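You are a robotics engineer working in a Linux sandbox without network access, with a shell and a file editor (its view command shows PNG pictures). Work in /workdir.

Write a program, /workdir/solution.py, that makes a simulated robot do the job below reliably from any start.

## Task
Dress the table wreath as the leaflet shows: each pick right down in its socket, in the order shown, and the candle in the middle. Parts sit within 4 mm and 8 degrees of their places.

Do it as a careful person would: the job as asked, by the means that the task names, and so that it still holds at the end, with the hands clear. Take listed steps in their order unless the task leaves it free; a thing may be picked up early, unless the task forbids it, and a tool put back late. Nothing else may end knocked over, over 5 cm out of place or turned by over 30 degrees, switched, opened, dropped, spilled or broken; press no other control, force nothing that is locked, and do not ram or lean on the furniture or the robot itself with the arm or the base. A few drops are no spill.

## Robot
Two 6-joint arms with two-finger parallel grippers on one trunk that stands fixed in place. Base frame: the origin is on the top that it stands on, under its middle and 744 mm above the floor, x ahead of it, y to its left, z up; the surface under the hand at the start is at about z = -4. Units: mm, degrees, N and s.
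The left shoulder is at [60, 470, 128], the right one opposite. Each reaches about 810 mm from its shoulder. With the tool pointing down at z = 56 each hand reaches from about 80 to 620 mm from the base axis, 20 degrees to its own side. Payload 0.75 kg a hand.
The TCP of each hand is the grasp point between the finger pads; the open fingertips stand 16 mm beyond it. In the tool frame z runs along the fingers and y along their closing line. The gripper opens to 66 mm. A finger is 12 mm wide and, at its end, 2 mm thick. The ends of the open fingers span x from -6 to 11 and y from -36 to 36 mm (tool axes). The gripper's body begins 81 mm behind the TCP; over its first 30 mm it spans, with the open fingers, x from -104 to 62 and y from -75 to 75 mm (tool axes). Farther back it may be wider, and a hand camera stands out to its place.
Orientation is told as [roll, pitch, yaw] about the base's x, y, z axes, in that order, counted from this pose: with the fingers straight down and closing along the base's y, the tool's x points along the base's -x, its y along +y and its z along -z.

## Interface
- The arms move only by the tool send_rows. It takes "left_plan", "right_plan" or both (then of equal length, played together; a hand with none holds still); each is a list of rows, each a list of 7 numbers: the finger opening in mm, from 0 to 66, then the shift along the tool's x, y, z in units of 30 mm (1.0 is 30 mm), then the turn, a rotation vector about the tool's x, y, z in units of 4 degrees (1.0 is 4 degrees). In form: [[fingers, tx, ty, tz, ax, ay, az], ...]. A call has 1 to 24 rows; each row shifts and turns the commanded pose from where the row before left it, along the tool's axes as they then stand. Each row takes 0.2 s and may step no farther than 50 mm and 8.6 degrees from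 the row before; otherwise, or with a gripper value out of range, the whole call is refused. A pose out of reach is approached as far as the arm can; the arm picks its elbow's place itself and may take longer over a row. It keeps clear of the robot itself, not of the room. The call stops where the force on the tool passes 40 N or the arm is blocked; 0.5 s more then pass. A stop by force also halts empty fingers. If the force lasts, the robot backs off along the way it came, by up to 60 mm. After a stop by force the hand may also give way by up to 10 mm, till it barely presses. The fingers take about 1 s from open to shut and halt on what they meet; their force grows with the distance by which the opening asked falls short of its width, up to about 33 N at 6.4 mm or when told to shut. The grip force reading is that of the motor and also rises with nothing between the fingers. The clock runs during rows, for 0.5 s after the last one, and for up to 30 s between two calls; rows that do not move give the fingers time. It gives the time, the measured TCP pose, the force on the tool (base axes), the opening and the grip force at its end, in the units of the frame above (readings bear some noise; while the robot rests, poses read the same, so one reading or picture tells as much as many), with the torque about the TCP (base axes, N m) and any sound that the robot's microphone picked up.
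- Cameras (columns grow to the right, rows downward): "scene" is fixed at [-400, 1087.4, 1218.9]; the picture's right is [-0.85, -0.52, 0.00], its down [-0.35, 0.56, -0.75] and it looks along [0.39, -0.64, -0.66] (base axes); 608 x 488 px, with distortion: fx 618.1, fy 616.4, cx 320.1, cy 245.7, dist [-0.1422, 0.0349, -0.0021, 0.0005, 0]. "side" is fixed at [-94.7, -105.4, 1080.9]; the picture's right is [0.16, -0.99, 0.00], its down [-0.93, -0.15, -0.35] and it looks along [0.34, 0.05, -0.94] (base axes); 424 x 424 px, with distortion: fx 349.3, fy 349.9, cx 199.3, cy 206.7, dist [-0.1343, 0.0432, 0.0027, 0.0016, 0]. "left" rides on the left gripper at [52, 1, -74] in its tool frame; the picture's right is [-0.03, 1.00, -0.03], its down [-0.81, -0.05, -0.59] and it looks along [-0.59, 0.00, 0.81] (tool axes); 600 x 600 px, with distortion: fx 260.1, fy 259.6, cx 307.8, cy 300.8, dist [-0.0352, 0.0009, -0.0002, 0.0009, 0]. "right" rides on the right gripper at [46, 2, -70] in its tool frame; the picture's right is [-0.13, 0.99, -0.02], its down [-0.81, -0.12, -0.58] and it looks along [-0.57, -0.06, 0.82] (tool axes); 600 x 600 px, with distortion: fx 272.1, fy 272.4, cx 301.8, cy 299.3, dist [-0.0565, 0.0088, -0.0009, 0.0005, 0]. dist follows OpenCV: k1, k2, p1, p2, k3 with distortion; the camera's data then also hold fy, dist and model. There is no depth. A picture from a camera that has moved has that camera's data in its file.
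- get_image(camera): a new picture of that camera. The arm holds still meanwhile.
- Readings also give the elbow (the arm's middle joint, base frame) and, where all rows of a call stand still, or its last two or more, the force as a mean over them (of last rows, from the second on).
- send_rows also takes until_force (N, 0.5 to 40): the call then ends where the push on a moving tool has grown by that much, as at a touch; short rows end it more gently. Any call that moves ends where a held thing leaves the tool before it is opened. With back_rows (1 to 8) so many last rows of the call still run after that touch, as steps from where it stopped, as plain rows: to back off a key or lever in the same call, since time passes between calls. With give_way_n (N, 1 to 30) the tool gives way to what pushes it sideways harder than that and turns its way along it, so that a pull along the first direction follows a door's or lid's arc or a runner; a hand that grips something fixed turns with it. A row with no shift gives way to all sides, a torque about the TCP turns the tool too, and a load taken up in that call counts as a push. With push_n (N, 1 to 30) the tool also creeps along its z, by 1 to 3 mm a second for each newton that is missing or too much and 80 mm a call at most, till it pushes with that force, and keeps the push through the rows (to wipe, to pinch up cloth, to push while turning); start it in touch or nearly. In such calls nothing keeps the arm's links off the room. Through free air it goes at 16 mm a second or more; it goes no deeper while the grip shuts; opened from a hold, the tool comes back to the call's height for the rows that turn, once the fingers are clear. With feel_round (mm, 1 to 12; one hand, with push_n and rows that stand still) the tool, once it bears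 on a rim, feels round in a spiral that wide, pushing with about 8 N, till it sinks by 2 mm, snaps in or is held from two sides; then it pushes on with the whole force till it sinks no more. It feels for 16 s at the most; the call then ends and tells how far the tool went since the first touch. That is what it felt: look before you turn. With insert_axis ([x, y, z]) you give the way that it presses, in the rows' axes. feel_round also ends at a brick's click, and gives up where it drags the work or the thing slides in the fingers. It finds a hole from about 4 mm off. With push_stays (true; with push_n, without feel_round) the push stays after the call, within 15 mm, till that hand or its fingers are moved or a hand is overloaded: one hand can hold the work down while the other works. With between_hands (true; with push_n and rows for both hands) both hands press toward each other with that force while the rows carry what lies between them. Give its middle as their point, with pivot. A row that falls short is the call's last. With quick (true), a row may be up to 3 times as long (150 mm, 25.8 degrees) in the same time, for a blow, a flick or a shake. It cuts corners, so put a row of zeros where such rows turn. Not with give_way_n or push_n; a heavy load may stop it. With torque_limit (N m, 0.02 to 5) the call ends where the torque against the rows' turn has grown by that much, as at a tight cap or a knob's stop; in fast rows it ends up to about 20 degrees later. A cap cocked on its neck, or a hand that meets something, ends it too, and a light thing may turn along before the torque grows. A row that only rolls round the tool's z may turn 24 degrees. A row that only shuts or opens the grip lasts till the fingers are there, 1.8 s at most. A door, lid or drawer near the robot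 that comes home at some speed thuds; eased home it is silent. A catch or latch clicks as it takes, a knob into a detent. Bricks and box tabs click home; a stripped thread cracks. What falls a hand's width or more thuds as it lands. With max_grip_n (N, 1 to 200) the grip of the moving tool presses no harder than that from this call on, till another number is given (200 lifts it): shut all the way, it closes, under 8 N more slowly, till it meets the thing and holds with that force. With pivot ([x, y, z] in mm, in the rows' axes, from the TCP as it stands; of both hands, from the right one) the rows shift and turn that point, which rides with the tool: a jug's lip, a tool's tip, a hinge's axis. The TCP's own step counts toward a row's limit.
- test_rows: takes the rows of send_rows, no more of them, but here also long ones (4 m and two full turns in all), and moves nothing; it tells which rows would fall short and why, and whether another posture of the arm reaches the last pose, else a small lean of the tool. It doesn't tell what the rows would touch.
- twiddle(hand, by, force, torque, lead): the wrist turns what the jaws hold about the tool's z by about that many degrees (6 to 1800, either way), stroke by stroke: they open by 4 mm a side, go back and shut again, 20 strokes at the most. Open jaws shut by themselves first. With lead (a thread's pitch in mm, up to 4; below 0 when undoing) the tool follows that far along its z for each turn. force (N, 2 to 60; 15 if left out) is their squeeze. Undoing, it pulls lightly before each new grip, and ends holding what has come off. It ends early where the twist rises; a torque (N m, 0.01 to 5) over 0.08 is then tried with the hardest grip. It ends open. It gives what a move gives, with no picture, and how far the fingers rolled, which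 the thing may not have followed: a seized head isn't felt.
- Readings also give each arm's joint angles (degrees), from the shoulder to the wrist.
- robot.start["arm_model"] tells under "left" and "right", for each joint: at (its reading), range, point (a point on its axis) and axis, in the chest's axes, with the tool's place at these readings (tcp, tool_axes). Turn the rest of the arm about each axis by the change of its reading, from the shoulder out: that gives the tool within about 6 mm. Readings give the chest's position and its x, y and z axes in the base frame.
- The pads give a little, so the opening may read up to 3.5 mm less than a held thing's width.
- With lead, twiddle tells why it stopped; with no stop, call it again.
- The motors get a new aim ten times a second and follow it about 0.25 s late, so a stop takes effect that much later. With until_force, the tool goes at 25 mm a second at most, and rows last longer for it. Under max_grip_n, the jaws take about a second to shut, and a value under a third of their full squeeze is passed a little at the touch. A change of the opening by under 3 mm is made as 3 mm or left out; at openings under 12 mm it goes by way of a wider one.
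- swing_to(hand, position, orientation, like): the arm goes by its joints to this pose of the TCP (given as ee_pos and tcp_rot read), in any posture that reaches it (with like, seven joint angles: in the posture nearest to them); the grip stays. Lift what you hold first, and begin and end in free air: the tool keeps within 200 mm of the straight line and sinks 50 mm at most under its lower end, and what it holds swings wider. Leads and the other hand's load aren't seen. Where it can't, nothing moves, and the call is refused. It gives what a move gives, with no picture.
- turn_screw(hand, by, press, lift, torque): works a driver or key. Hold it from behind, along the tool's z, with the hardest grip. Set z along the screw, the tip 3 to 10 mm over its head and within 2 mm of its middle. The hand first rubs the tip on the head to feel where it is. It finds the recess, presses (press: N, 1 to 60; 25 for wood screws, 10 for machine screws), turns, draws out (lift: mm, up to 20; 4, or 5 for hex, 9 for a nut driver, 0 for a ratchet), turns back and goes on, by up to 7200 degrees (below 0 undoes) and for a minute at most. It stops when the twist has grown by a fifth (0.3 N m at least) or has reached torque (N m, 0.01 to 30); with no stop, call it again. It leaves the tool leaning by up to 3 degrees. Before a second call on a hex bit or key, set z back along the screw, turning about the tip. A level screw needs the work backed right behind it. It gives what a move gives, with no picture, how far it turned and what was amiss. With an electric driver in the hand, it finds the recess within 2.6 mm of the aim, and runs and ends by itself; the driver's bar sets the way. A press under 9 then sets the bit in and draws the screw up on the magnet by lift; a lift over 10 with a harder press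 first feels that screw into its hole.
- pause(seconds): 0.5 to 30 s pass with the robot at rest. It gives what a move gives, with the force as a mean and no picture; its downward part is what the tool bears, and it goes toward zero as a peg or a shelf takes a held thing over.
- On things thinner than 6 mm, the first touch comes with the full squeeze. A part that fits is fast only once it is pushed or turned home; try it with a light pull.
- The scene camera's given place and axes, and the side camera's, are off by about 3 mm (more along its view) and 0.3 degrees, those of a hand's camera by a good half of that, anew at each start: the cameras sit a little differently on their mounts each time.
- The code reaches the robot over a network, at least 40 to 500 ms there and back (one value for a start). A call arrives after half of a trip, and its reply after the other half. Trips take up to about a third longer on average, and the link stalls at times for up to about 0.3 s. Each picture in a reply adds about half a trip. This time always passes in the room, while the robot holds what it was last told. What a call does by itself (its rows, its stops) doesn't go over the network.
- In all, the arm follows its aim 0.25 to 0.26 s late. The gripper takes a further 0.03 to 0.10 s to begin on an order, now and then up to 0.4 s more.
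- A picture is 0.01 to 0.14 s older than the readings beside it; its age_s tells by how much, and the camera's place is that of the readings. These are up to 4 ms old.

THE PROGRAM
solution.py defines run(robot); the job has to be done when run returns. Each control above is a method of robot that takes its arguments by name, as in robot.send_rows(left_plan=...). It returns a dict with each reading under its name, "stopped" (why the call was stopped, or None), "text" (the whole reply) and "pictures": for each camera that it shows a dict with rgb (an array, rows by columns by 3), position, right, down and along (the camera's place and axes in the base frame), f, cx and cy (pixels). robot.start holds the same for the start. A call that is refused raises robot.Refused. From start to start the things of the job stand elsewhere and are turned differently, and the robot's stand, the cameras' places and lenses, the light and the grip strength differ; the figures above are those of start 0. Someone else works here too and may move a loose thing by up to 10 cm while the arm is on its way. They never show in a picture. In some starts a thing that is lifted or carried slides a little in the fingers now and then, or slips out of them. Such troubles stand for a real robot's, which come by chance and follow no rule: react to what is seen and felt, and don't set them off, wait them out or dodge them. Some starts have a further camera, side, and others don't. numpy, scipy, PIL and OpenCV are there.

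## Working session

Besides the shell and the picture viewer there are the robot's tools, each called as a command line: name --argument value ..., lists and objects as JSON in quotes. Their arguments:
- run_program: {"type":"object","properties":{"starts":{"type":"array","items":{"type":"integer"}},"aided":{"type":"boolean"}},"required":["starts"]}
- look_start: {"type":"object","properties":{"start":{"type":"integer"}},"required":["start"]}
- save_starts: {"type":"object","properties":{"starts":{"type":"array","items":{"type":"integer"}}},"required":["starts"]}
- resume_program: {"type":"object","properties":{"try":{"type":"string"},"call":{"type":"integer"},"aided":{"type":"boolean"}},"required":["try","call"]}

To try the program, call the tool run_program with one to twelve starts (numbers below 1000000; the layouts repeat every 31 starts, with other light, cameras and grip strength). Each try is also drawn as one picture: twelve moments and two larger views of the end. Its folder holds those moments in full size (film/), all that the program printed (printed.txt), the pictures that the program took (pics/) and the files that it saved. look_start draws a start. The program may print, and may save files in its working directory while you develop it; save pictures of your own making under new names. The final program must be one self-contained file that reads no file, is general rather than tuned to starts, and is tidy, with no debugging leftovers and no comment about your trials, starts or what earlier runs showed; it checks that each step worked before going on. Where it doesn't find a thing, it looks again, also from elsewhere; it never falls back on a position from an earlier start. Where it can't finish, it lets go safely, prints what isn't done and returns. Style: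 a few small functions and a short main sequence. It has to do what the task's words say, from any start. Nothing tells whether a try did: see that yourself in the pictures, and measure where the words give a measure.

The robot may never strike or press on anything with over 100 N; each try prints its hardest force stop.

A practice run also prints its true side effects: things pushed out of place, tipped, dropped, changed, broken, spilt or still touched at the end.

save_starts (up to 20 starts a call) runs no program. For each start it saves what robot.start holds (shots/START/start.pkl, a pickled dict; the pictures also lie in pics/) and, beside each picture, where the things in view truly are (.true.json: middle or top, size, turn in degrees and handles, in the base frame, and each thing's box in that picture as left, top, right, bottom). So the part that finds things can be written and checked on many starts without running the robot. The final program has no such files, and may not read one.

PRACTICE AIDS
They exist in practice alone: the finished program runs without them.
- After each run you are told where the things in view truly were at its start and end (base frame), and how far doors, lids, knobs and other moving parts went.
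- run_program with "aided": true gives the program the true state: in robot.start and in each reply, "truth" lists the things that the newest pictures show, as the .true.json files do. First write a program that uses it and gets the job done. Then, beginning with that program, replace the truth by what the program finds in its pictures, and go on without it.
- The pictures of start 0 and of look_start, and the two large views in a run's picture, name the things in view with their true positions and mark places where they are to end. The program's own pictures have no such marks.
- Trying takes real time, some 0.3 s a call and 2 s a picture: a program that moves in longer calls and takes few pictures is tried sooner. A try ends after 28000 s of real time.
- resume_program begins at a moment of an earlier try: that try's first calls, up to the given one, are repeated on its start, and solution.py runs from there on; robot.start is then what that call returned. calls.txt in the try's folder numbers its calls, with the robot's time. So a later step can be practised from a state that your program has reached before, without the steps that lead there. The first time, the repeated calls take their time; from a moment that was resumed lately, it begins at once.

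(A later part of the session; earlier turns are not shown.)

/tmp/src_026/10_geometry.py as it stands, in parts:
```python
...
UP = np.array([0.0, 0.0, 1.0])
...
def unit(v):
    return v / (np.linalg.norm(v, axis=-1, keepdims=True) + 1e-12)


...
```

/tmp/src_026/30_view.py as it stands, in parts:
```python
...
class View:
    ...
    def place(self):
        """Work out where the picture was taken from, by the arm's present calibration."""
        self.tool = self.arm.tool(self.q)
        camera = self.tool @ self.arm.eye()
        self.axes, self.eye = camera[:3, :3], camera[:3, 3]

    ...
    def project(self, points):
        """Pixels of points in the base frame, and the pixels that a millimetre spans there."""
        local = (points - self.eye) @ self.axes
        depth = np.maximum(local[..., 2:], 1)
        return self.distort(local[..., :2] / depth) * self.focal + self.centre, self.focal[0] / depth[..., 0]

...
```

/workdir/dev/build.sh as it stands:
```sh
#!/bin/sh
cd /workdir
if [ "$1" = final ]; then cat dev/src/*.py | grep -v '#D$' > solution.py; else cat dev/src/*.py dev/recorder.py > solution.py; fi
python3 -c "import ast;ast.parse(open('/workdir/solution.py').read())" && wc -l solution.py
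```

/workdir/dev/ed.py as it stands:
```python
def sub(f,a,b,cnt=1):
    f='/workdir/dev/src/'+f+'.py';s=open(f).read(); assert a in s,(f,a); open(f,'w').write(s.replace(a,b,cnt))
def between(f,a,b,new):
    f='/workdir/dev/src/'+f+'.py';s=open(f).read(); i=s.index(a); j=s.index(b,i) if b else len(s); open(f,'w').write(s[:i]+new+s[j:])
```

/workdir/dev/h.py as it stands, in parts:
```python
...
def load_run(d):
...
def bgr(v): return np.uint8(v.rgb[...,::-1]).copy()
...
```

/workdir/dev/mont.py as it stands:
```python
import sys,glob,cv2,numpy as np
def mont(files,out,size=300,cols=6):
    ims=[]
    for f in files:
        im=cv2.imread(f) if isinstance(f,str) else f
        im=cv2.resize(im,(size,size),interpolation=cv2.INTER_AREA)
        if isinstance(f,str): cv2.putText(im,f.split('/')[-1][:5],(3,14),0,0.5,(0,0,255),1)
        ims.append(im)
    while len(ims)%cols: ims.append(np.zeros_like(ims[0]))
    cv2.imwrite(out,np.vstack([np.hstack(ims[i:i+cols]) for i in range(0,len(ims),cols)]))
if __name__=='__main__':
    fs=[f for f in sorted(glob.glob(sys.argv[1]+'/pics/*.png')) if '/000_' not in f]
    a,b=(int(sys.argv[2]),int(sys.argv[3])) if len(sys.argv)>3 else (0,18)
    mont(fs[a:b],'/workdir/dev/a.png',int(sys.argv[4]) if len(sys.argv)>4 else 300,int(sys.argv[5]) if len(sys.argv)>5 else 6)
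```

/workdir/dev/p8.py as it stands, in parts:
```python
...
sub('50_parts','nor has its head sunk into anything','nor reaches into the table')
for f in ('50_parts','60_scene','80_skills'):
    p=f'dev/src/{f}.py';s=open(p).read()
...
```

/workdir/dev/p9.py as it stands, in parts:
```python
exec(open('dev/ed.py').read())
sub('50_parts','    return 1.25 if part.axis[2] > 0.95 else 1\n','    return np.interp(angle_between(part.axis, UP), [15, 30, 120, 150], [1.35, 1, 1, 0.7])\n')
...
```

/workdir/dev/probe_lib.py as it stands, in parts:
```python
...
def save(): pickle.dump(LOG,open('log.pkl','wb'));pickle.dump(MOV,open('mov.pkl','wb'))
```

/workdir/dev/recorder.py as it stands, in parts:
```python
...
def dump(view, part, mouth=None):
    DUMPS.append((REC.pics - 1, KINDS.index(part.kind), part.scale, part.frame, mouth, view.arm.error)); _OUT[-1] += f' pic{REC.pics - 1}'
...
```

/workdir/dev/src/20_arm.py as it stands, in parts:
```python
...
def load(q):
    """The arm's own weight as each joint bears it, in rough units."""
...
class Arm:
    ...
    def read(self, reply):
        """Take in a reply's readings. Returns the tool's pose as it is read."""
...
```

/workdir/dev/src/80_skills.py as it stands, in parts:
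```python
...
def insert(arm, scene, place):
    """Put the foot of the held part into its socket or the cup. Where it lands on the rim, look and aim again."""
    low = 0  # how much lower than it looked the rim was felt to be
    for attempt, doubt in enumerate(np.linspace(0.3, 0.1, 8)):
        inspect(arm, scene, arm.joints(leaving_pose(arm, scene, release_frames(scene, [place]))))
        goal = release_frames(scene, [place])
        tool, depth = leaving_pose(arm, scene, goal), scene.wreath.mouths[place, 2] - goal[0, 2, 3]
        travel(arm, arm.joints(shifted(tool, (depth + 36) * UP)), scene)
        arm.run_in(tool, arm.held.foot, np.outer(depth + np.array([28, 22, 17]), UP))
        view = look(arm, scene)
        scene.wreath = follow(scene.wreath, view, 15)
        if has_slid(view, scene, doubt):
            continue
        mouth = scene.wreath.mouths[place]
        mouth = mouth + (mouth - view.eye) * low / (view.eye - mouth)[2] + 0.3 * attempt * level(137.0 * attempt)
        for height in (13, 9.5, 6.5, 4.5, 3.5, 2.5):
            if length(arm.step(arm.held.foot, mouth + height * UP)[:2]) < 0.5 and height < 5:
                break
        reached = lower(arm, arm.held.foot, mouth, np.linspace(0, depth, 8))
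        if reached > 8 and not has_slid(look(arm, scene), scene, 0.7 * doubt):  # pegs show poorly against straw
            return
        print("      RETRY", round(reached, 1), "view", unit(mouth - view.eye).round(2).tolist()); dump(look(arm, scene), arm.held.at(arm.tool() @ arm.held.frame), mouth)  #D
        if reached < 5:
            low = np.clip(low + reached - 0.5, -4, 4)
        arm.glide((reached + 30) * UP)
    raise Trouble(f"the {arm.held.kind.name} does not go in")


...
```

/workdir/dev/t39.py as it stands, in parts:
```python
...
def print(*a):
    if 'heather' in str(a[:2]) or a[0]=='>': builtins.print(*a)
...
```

```bash
cd /workdir && sh dev/build.sh final; grep "MOVE\|RETRY\|Trouble" runs/045_start375/out.txt; echo; grep -B15 "RETRY" runs/045_start375/out.txt | head -90; echo; grep "MOVE\|RETRY\|Trouble" runs/045_start400/out.txt
```

```text
1255 solution.py
MOVE pumpkin right -> 4 lean 33 cost 2 call 75
Trouble: the pumpkin is not where it was.
MOVE pumpkin right -> 4 lean 33 cost 4 call 154
MOVE pumpkin right -> 0 lean 33 cost 4 call 196
      RETRY 4.9 view [0.66, -0.17, -0.73] pic58
      RETRY 3.1 view [0.68, -0.23, -0.7] pic61
      RETRY 1.5 view [0.67, -0.38, -0.64] pic64
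      RETRY 1.4 view [0.71, -0.33, -0.62] pic67
      RETRY 0.3 view [0.71, -0.35, -0.61] pic70
      RETRY 2.9 view [0.74, -0.29, -0.6] pic73
Trouble: the pumpkin sits badly in the hand.
MOVE pumpkin right -> 0 lean 33 cost 3 call 422
MOVE pumpkin right -> None lean 101 cost 72 call 464
MOVE pumpkin right -> 8 lean 33 cost 4 call 493
      RETRY 2.8 view [0.42, 0.52, -0.74] pic114
MOVE candle right -> 12 lean 33 cost 2 call 556
MOVE gourd left -> 10 lean 33 cost 2 call 598
MOVE gourd left -> 6 lean 33 cost 3 call 643
MOVE gourd left -> 2 lean 33 cost 4 call 686
      RETRY 2.3 view [0.16, -0.6, -0.78] pic145
MOVE pine cone left -> 9 lean 33 cost 2 call 750
MOVE pine cone left -> 5 lean 46 cost 9 call 795
      RETRY 1.9 view [0.66, -0.18, -0.73] pic162
MOVE pine cone right -> 1 lean 39 cost 12 call 857
      RETRY 1.9 view [0.63, 0.22, -0.75] pic172
MOVE heather right -> 3 lean 33 cost 2 call 930
      RETRY 4.3 view [0.05, 0.52, -0.85] pic182
MOVE heather right -> 7 lean 33 cost 2 call 994
      RETRY 4.8 view [-0.07, 0.54, -0.84] pic192
MOVE heather left -> None lean 98 cost 73 call 1057
MOVE heather left -> 11 lean 33 cost 2 call 1087
Trouble: the heather is not where it was.
MOVE heather left -> None lean 105 cost 64 call 1168
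MOVE heather left -> 11 lean 39 cost 6 call 1196

      held [-5.3  0.9  2. ] [17.4  2.1 39.6] moved [-5.6  3.3  3.8] 0.76 pic56
      step [-0.4  0.5 -1.6] 
      step [-0.   0.7  0.2] 
      step [-0.3 -0.1  0. ] 
      follow [0 1] [0.1 0.2 0. ] 0.0 [0.  0.2]
      held [-5.8  0.6  1.3] [18.4  3.5 37.9] moved [ 0.9  1.3 -1.7] 0.5 pic57
      step [-0.1 -0.4 -0.1] 
      step [ 0.5  0.1 -0.6] 
      step [-0.1 -0.5  0.2] 
      step [-0.1 -0.1  0.2] 
      step [0.2 0.8 0.4] [0.2 1.5 3. ]
      step [0.3 0.4 0.5] [-0.6  1.4  2.4]
      step [0.6 0.7 1.5] [-0.6  1.7  5. ]
      step [2.7 0.1 4. ] [-0.6  1.4 11.2]
      step [-0.   0.2  0.2] [-2.7 -6.8  0.2]
      RETRY 4.9 view [0.66, -0.17, -0.73] pic58
      held [-6.2  1.   0.6] [18.7  5.6 36.6] moved [ 1.3  3.4 -3. ] 0.67 pic59
      step [-0.3 -0.2 -0.5] 
      step [-0.   0.8  0.2] 
      step [-0.4 -0.2  0.2] 
      follow [0 1 3] [0.2 0.  0. ] 0.08 [0.  0.3 0.3]
      held [-6.8  1.1  0.1] [18.1  7.1 35.8] moved [-0.6  1.6 -0.8] 0.58 pic60
      step [-0.2  0.4 -0.5] 
      step [-0.4 -0.3 -0.9] 
      step [0.1 0.1 0.1] 
      step [0.2 0.4 0.4] 
      step [-0.2  0.6  0.6] [0.4 1.4 3.5]
      step [-0.2 -0.6  0.8] [-0.1  0.9  2.4]
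      step [ 0.  -1.2  2.8] [-1.  -1.2  6.7]
      step [-0.  -0.3 -2.8] [-0.2  0.3  0.4]
      RETRY 3.1 view [0.68, -0.23, -0.7] pic61
      held [-10.7   1.1   4.2] [16.  11.1 37.6] moved [-2.7  5.5  1. ] 0.72 pic62
      step [-0.5  0.1 -0.5] 
      step [ 0.4 -0.3 -0.6] 
      step [ 0.1 -0.4 -0.1] 
      follow [0 1 2 3] [-0.1  0.5  0. ] -0.09 [0.1 0.4 0.4 0.3]
      held [-10.6   1.3   4.1] [16.1 11.1 37.6] moved [ 0.1  0.  -0. ] 0.66 pic63
      step [-0.5  0.4 -0.1] 
      step [0.9 0.  0.1] 
      step [ 0.2 -0.3 -0.3] 
      step [ 0.3  0.1 -0.2] 
      step [0.  0.1 0.5] [0.9 0.5 3.2]
      step [ 0.9 -0.6  1.6] [-0.5  2.9  7.4]
      step [ 1.2 -0.7  4.5] [ 1.6  2.1 10.5]
      step [-0.9  0.6  0.1] [-2.9 -7.6 -1.5]
      RETRY 1.5 view [0.67, -0.38, -0.64] pic64
      held [-10.5   1.1   3.5] [17.  11.2 36.2] moved [ 1.   0.1 -1.3] 0.72 pic65
      step [ 0.1  1.1 -0.7] 
      step [-0.2 -0.2  0.3] 
      step [-0.3 -0.5 -0.3] 
      follow [0 1 2 3] [-0.2  0.3  0. ] -0.02 [0.1 0.3 0.3 0.5]
      held [-10.6   1.3   2.4] [16.8 12.9 34.7] moved [-0.2  1.7 -1.5] 0.69 pic66
      step [-0.3  0.8  0.1] 
      step [-0.1 -0.6 -0.2] 
      step [ 0.1 -0.3 -0. ] 
      step [0.2 0.4 0.6] 
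      step [ 0.1  0.2 -0.2] [0.9 1.3 3. ]
      step [0.3 0.1 1.7] [-1.2  2.   6.3]
      step [ 0.8 -0.1  4.5] [-0.9 -1.6  7.3]
      step [ 0. -0.  0.] [-0.3 -2.5  3.6]
      RETRY 1.4 view [0.71, -0.33, -0.62] pic67
      held [-10.9   1.1   2.6] [17.  13.1 34.3] moved [ 0.   1.9 -2. ] 0.75 pic68
      step [-0.2 -0.1 -1.1] 
      step [ 0.2  0.1 -0.1] 
      step [ 0.  -0.3  0.2] 
      follow [0 1 2 3] [-0.  -0.2  0. ] 0.0 [0.  0.4 0.6 0.6]
      held [-10.5   1.2   1.9] [17.4 13.  33.7] moved [ 0.3 -0.  -0.5] 0.71 pic69
      step [-0.7  0.2  0.1] 
      step [-0.3  0.8 -0.2] 
      step [-0.  -0.1 -0.4] 
      step [ 0.1 -0.3  0. ] 
      step [ 0.2  0.1 -0. ] [0.8 1.  1.9]
      step [ 1.2 -0.3  2.6] [0.4 1.1 9. ]
      step [ 0.1  0.2 -0. ] [1.  1.8 6.5]
      RETRY 0.3 view [0.71, -0.35, -0.61] pic70
--
      step [ 0.4  0.2 -0.2] 
      step [-0.  -0.3 -0.2] 
      step [0.  0.6 0.2] 
      follow [0 1 3] [-0.8  0.2  0. ] 0.12 [0.1 0.6 1.1]
      held [-10.1   1.4   1. ] [18.1 12.9 32.8] moved [ 0.3 -0.1 -0.4] 0.73 pic72
      step [-0.4 -0.3 -0.3] 
      step [ 0.4 -1.1 -0.2] 
      step [ 0.2 -0.6  0.1] 
      step [-0.5  0.2  0.3] 
      step [-0.2  0.6 -0.7] 
      step [ 0.   0.1 -0.1] 
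      step [-0.3 -0.2 -0.2] [-0.2  2.1  1. ]
      step [ 0.2 -1.3  0.1] [-0.9  0.9  4.1]
      step [ 0.5 -1.3  3. ] [ 0.2 -0.8  6.6]

MOVE pumpkin right -> 0 lean 33 cost 1 call 75
MOVE pumpkin left -> 4 lean 33 cost 4 call 117
      RETRY 2.9 view [0.1, -0.61, -0.78] pic34
MOVE pumpkin left -> 8 lean 33 cost 12 call 180
      RETRY 2.4 view [-0.34, -0.53, -0.78] pic44
MOVE candle right -> 12 lean 33 cost 4 call 247
MOVE gourd left -> 2 lean 33 cost 2 call 294
MOVE gourd right -> 10 lean 33 cost 2 call 340
MOVE gourd left -> 6 lean 33 cost 3 call 385
MOVE pine cone right -> 9 lean 33 cost 2 call 429
MOVE pine cone left -> 5 lean 33 cost 2 call 473
      RETRY 4.2 view [0.64, 0.0, -0.77] pic89
MOVE pine cone right -> 1 lean 33 cost 2 call 539
MOVE heather left -> 3 lean 33 cost 1 call 586
      RETRY 4.2 view [0.08, -0.54, -0.84] pic106
      RETRY 3.2 view [0.12, -0.54, -0.83] pic109
MOVE heather right -> 11 lean 33 cost 1 call 674
MOVE heather right -> 7 lean 39 cost 10 call 720
      RETRY -2.8 view [0.23, 0.5, -0.83] pic126
Trouble: the heather sits badly in the hand.
MOVE heather right -> 7 lean 46 cost 9 call 844
Trouble: the heather sits badly in the hand.
MOVE heather right -> 7 lean 46 cost 10 call 947
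      RETRY 7.6 view [0.43, 0.41, -0.81] pic183
```

```bash
cd /workdir && for d in runs/0[2-4]*/; do [ -f $d/out.txt ] && echo -n "$(basename $d | sed s/_start/:/)=$(grep -c RETRY $d/out.txt)/$(grep -c 'MOVE.*-> [0-9]' $d/out.txt) "; done; echo; sed -n 1,23p dev/recorder.py; ls runs/045_start375 | head -20
```

```text
020:101=1/13 020:105=2/13 020:113=2/13 020:120=2/14 020:133=1/16 020:142=1/13 020:149=4/13 020:157=9/13 021:168=2/16 021:172=5/15 021:177=1/13 023:192=2/15 023:196=3/13 023:197=6/14 023:200=1/14 023:202=9/14 023:205=4/16 023:210=7/21 025:207=2/13 025:209=6/21 025:212=4/13 025:214=9/14 025:215=6/13 025:216=5/14 025:236=4/14 025:241=1/14 026:209=0/6 026:212=0/7 026:214=5/7 026:216=0/2 027:196=4/19 027:200=4/17 027:202=3/16 027:207=2/17 027:209=2/16 027:212=5/17 027:215=2/17 027:216=9/17 035:320=10/14 035:322=1/13 035:323=5/17 042:311=3/13 042:342=7/14 045:375=12/16 045:400=7/15 


import pickle as _pickle, time as _time, traceback as _tb, sys as _sys, builtins as _b
np.set_printoptions(precision=1, suppress=True, linewidth=190)
GL, TR, DUMPS, _OUT, _M = [], [], [], [], []
_HALF={'pu':33,'go':34.5,'pi':41.5,'he':47.5,'ca':40}
def print(*a):
    line = ' '.join(str(x) for x in a); _OUT.append(line)
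    if sum(l.startswith('REFUSED') for l in _OUT) > 3 and line.startswith('REFUSED'): return
    if line.startswith(('TROUBLE', 'REFUSED', 'END', 'Not', 'Done')): _b.print(line)
def check(part, scene):
    tr = REC.truth
    if not tr: return ''
    if not _M:
        T = [t for t in REC.start['truth'] if 'wreath' in t['name']][0]; W = scene.wreath
        R = turn('z', (W.phase - T['yaw'] + 15) % 30 - 15); _M.append(pose(R, W.middle - R @ np.r_[T['centre'][:2], T['foot_top_z'][1]]))
    mid = part.foot + part.axis * part.scale * _HALF[part.kind.name[:2]]
    c = [(carry(_M[0], np.array([t['centre']]))[0] - mid, t['tilt']) for t in tr if part.kind.name in t['name']]
    if not c: return 'truth: none'
    d, t = min(c, key=lambda x: length(x[0]))
    return f'truth {d} tilt {t} mine {angle_between(part.axis, UP):.0f}'
def dump(view, part, mouth=None):
    DUMPS.append((REC.pics - 1, KINDS.index(part.kind), part.scale, part.frame, mouth, view.arm.error)); _OUT[-1] += f' pic{REC.pics - 1}'
calls.txt
dbg.pkl
film
film.png
log.pkl
out.txt
pics
printed.txt
solution.py
```

```bash
cd /workdir && sed -n 33,70p dev/recorder.py; grep -l "dbg.pkl" dev/*.py
```

```text
        o = dict(o); o['pictures'] = {c: {k: v for k, v in p.items() if k != 'rgb'} for c, p in o.get('pictures', {}).items()}; return o
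    def __getattr__(s, name):
        def call(**kw):
            try: o = getattr(s._r, name)(**kw)
            except s.Refused as e:
                s.log.append((name, kw, str(e))); raise
            if name == 'get_image': s.pics += 1; s.truth = o.get('truth')
            s.log.append((name, kw, s._strip(o))); return o
        return call
_run = run
def run(robot):
    global REC
    REC = _Recorder(robot); t0 = _time.time()
    try: _run(REC)
    finally:
        _pickle.dump(REC.log, open('log.pkl', 'wb')); _pickle.dump((GL, DUMPS), open('dbg.pkl', 'wb'))
        open('out.txt', 'w').write('\n'.join(_OUT) + f'\nwall {_time.time()-t0:.0f} cpu {_time.process_time():.0f}\n')
dev/d.py
dev/e1.py
dev/e2.py
dev/e3.py
dev/e4.py
dev/e5.py
dev/g.py
dev/recorder.py
dev/t33.py
dev/t34.py
```

```bash
cd /workdir && cat dev/d.py; python3 dev/d.py 045_start375 57 58 61 64 67 70 114 145 162 172 182 192 2>&1 | tail -5
```

```text
"""dev/d.py RUN pic pic ... : crops of dumps round the foot"""
exec(open('/workdir/dev/h.py').read())
d=sys.argv[1]; args=sys.argv[2:]
opt={a.split('=')[0]:float(a.split('=')[1]) for a in args if '=' in a}; pics=[int(a) for a in args if '=' not in a]
def load_dumps(d):
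    arms,views,tr=load_run(d); GL,D=pickle.load(open(f'/workdir/runs/{d}/dbg.pkl','rb'))
    return arms,views,{x[0]:x for x in D}
arms,views,D=load_dumps(d)
ims=[];size=int(opt.get('size',300));span=opt.get('span',25)
for n in pics:
    _,k,s,frame,mouth,err=D[n];v=views[n];v.arm.error=err;v.place();p=Part(KINDS[k],s,frame)
    parts=[p]
    if mouth is not None: parts.append(Part(Kind('m',0,0,0,[Body([(0,4.5 if k!=1 else 24),(0.01,4.5 if k!=1 else 24)],[],0)]),s,pose(np.eye(3),mouth)))
    im=crop(v,p,size,span,parts,mid=p.foot+p.axis*opt.get('up',8))
    cv2.putText(im,str(n),(3,14),0,0.5,(0,0,255),1);ims.append(im)
mont(ims,'/workdir/dev/a.png',size,int(opt.get('cols',4)))
```

View /workdir/dev/a.png

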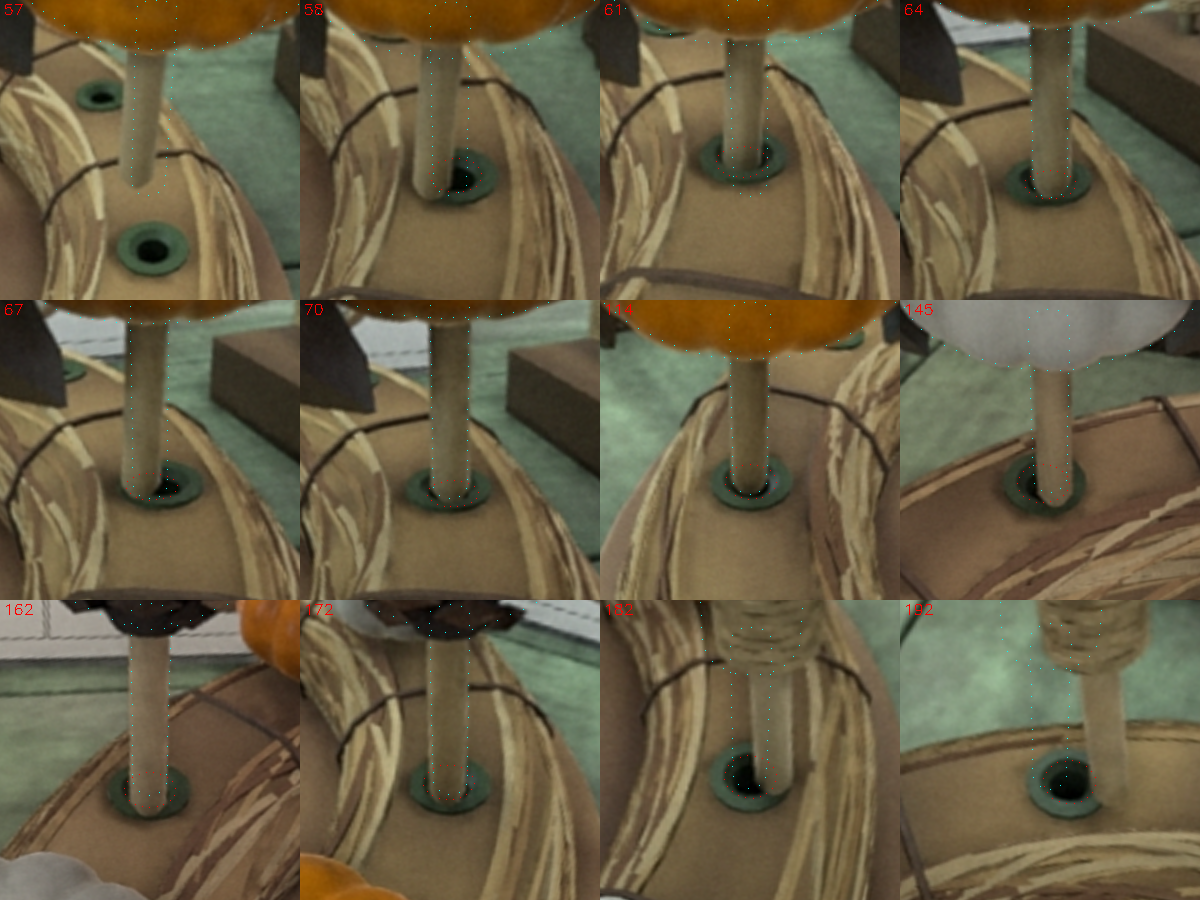

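```bash
cd /workdir && python3 - <<'E'
import glob,re,numpy as np,collections
first=[];cnt=collections.Counter();kinds=collections.defaultdict(list)
for f in sorted(glob.glob('runs/0[2-4]*/out.txt')):
    if int(f[5:8])<25: continue
    row=[]
    for blk in open(f).read().split('MOVE ')[1:]:
        h=blk.split('\n')[0]
        if 'None' in h or 'follow' not in blk: continue
        r=[float(x) for x in re.findall(r'RETRY (\S+)',blk)];r=[x for x in r if x<=8];cnt[len(r)]+=1;kinds[h.split()[0]].append(len(r)>0)
        if r: first.append(r[0]);row.append(h[:2]+('L' if 'left' in h else 'R')+str(r))
    print(f[5:-8],*row)
print(sorted(cnt.items()),np.percentile(first,[10,25,50,75,90]),{k:round(np.mean(v),2) for k,v in kinds.items()})
E
```

```text
025_start207 piR[2.2] heR[-0.1]
025_start209 puL[4.3] goL[5.1, 2.8] piR[2.1] heR[2.8]
025_start212 puL[4.9] piL[2.0] heL[-2.6, 2.2]
025_start214 puR[4.6] puL[4.4] goL[4.4] goR[3.1] goL[3.2] piR[3.0] piR[2.5] piL[4.3] heL[3.6]
025_start215 puL[0.2] piL[2.5] heR[1.0] heL[5.1, 3.7, 3.3]
025_start216 puL[5.3, 4.8] puL[2.6] puR[3.1] goL[4.2]
025_start236 puR[5.9, 3.3] puL[6.0] goR[2.4]
025_start241 heL[2.5]
026_start209
026_start212
026_start214 caR[2.8, 1.1, -14.3, 4.3, -1.5]
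026_start216
027_start196 puR[2.2] goL[2.2] piL[3.8] heR[3.4]
027_start200 puL[6.9, 3.7] heR[3.8]
027_start202 puL[0.9, 1.8] goL[4.8]
027_start207 piR[3.1] heR[2.0]
027_start209 piL[2.9] heL[3.6]
027_start212 puL[4.5] puR[2.2] heL[0.1, 2.5, 3.3]
027_start215 puR[3.7] piR[2.7]
027_start216 goR[4.9] goL[2.7] piL[1.5, 1.1, 1.4, 0.3, -0.9] piL[1.6]
035_start320 puR[2.3] puL[3.0] goL[3.0] piR[2.2, 0.2] heL[4.2] heR[2.1]
035_start322 piL[0.3]
035_start323 puR[5.3, 5.4, 2.7] piR[1.4] piL[1.9]
042_start311 goL[2.7] piR[2.9] heL[1.9]
042_start342 puR[2.3] goL[4.5] goL[2.9] goL[5.6, 3.3] piL[1.4]
045_start375 puR[4.9, 3.1, 1.5, 1.4, 0.3, 2.9] puR[2.8] goL[2.3] piL[1.9] piR[1.9] heR[4.3] heR[4.8]
045_start400 puL[2.9] puL[2.4] piL[4.2] heL[4.2, 3.2] heR[-2.8] heR[7.6]
[(0, 221), (1, 68), (2, 9), (3, 3), (5, 2), (6, 1)] [1.4  2.2  2.9  4.3  5.06] {'pumpkin': np.float64(0.34), 'candle': np.float64(0.04), 'gourd': np.float64(0.23), 'pine': np.float64(0.32), 'heather': np.float64(0.29)}
```

```bash
cd /workdir && cat > dev/t45.py <<'E'
"""miss of the peg's tip from the socket's centre, in the rim's plane, from pictures at the touch"""
exec(open('/workdir/dev/h.py').read())
import re
out=[]
for f in sorted(glob.glob('/workdir/runs/0[2-4]*/out.txt')):
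    d=f.split('/')[3]
    if int(d[:3])<25 or not os.path.exists(f'/workdir/runs/{d}/pics'): continue
    want=[]
    for blk in open(f).read().split('MOVE ')[1:]:
        low=0
        for k,(r,n) in enumerate(re.findall(r'RETRY (\S+) .* pic(\d+)',blk)):
            r=float(r)
            if r<=8 and not blk.startswith('candle'): want.append((int(n),k,r,low))
            if r<5: low=np.clip(low+r-.5,-4,4)
    if not want: continue
    try: arms,views,tr=load_run(d)
    except Exception as e: print(d,e);continue
    D={x[0]:x for x in pickle.load(open(f'/workdir/runs/{d}/dbg.pkl','rb'))[1]}
    for n,k,r,low in want:
        if n>=len(views): continue
        _,kk,s,frame,mouth,err=D[n];v=views[n];v.arm.error=err;v.place()
        fw=unit((mouth-v.eye)*[1,1,0]);rt=np.cross(fw,UP);st=np.arange(-14,14.01,.2)
        pts=mouth+st[None,:,None]*rt-st[:,None,None]*fw
        im=cv2.remap(bgr(v),np.float32(v.project(pts)[0]),None,cv2.INTER_CUBIC)
        ray=frame[:3,3]-v.eye;foot=v.eye+ray*(mouth-v.eye)[2]/ray[2]-mouth
        out.append((d,n,k,r,low,kk,s,im,np.array([foot@rt,foot@fw])))
pickle.dump(out,open('/workdir/dev/miss.pkl','wb'));print(len(out))
E
python3 dev/t45.py; cat > dev/t46.py <<'E'
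exec(open('/workdir/dev/h.py').read())
O=pickle.load(open('/workdir/dev/miss.pkl','rb'));ims=[];R=[]
st=np.arange(-14,14.01,.2);X,Y=np.meshgrid(st,-st)
for d,n,k,r,low,kk,s,im,foot in sorted(O,key=lambda o:min(o[2],1)):
    f=np.float32(im);g=np.log((f[...,1]+28)/(f[...,2]+20));g=np.clip((g-np.mean(np.percentile(g,[40,93])))/.06,-1,1)
    def cost(x):
        disc=np.clip((7.3*s-np.hypot(X-x[0],Y-x[1]))/.5,-1,1);peg=np.clip((np.hypot(X-x[2],np.minimum(Y-x[3],0))-3*s)/.5,-1,1)
        return (np.minimum(disc,peg)-g)[::2,::2].ravel()
    x=min((least_squares(cost,[0,0,a,b],diff_step=None,x_scale=1) for a in(-3,0,3) for b in(-4,0)),key=lambda r:r.cost).x
    R.append((k,r,low,x[2]-x[0],x[3]-x[1]));im=im.copy()
    for c,rad,col in((x[:2],7.3*s,(0,0,255)),(x[2:],3*s,(255,255,0))): cv2.circle(im,(int(70+c[0]*5),int(70-c[1]*5)),int(rad*5),col,1)
    cv2.putText(im,f'{k} r{r} l{low:.1f}',(2,137),0,.4,(255,255,255),1);ims.append(im)
R=np.array(R);np.save('/workdir/dev/miss.npy',R)
for name,m in(('first',R[:,0]==0),('later',R[:,0]>0)): print(name,m.sum(),'across',np.percentile(R[m,3],[10,25,50,75,90]),'along',np.percentile(R[m,4],[10,25,50,75,90]))
mont(ims[:60]+ims[-30:],'/workdir/dev/a.png',141,10)
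E
python3 dev/t46.py
```

```text
106
first 81 across [-1.31 -0.47 -0.04  0.83  1.48] along [-2.61 -1.95 -0.76 -0.29  0.27]
later 25 across [-0.85 -0.33  0.13  0.65  0.99] along [-2.12 -1.28 -0.72  0.15  0.35]
```

View /workdir/dev/a.png

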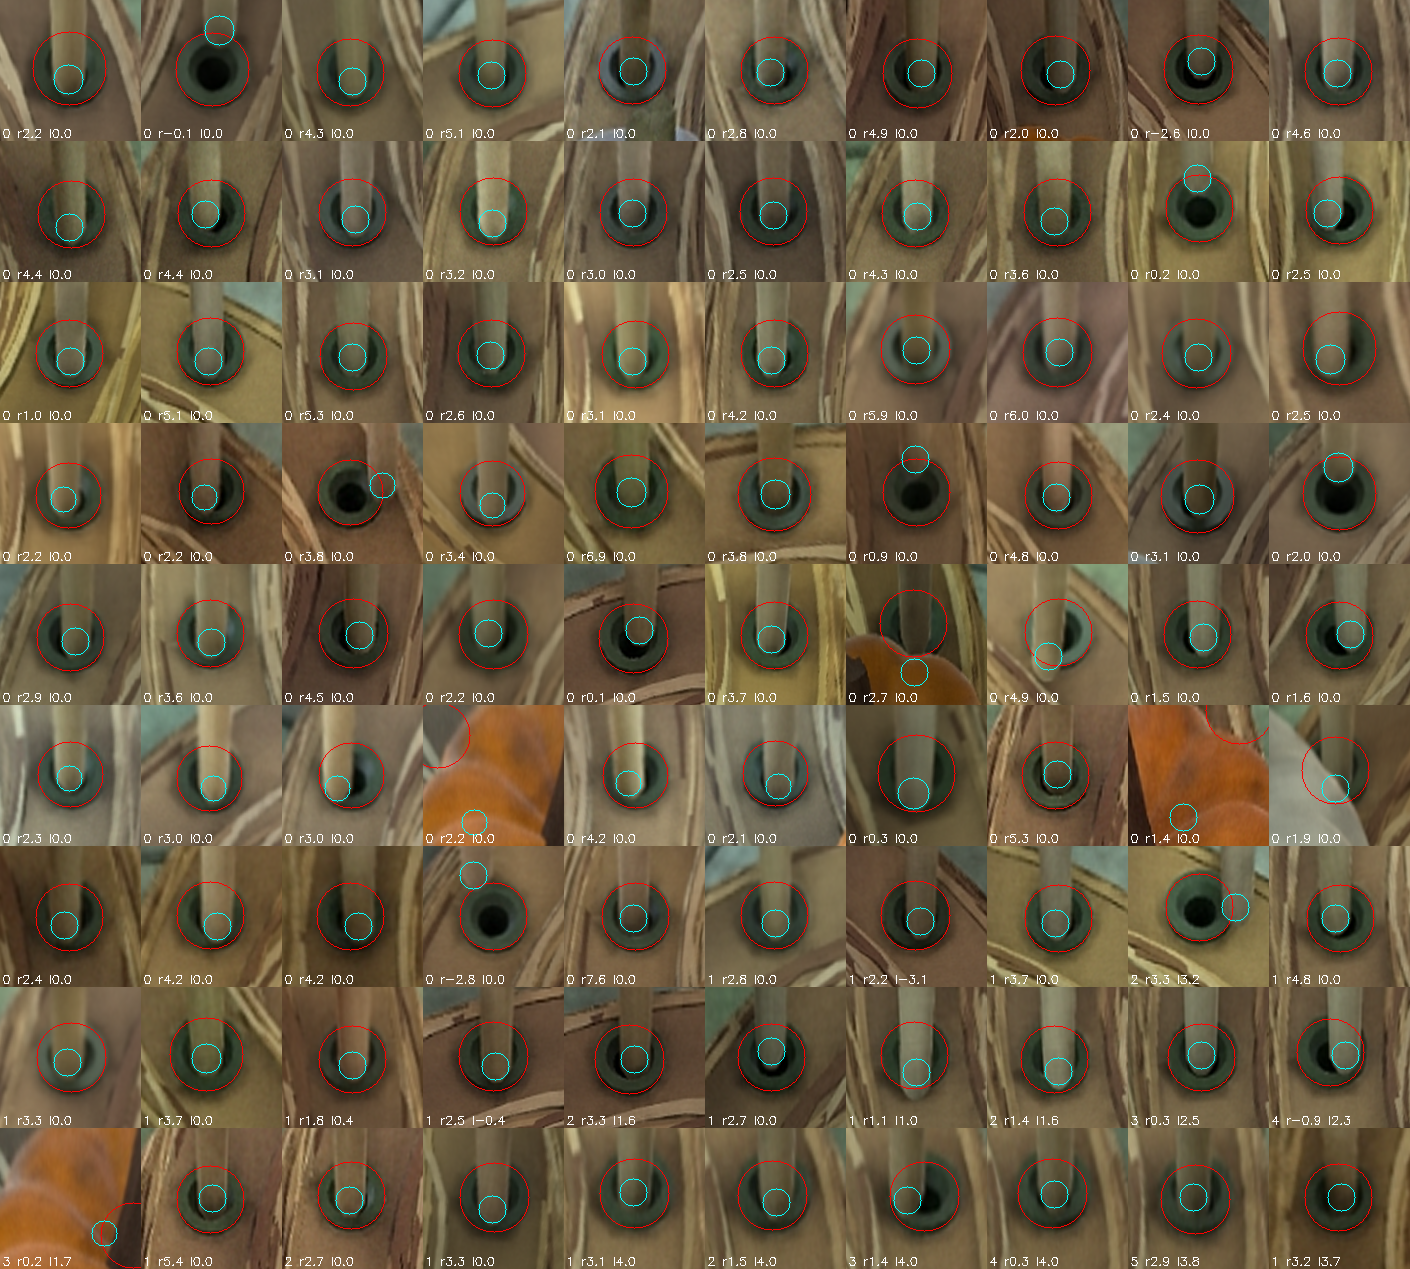

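```bash
cd /workdir && python3 - <<'E'
exec(open('dev/ed.py').read())
sub('80_skills','''    low = 0  # how much lower than it looked the rim was felt to be''','''    low = 1.2  # how much lower than it looks the rim is taken to be; each touch corrects it''')
sub('80_skills','0.3 * attempt * level','0.15 * attempt * level')
E
sh dev/build.sh; df -h /workdir | tail -1
```

```text
1321 solution.py
/dev/vda        252G   15G   67G  18% /
```

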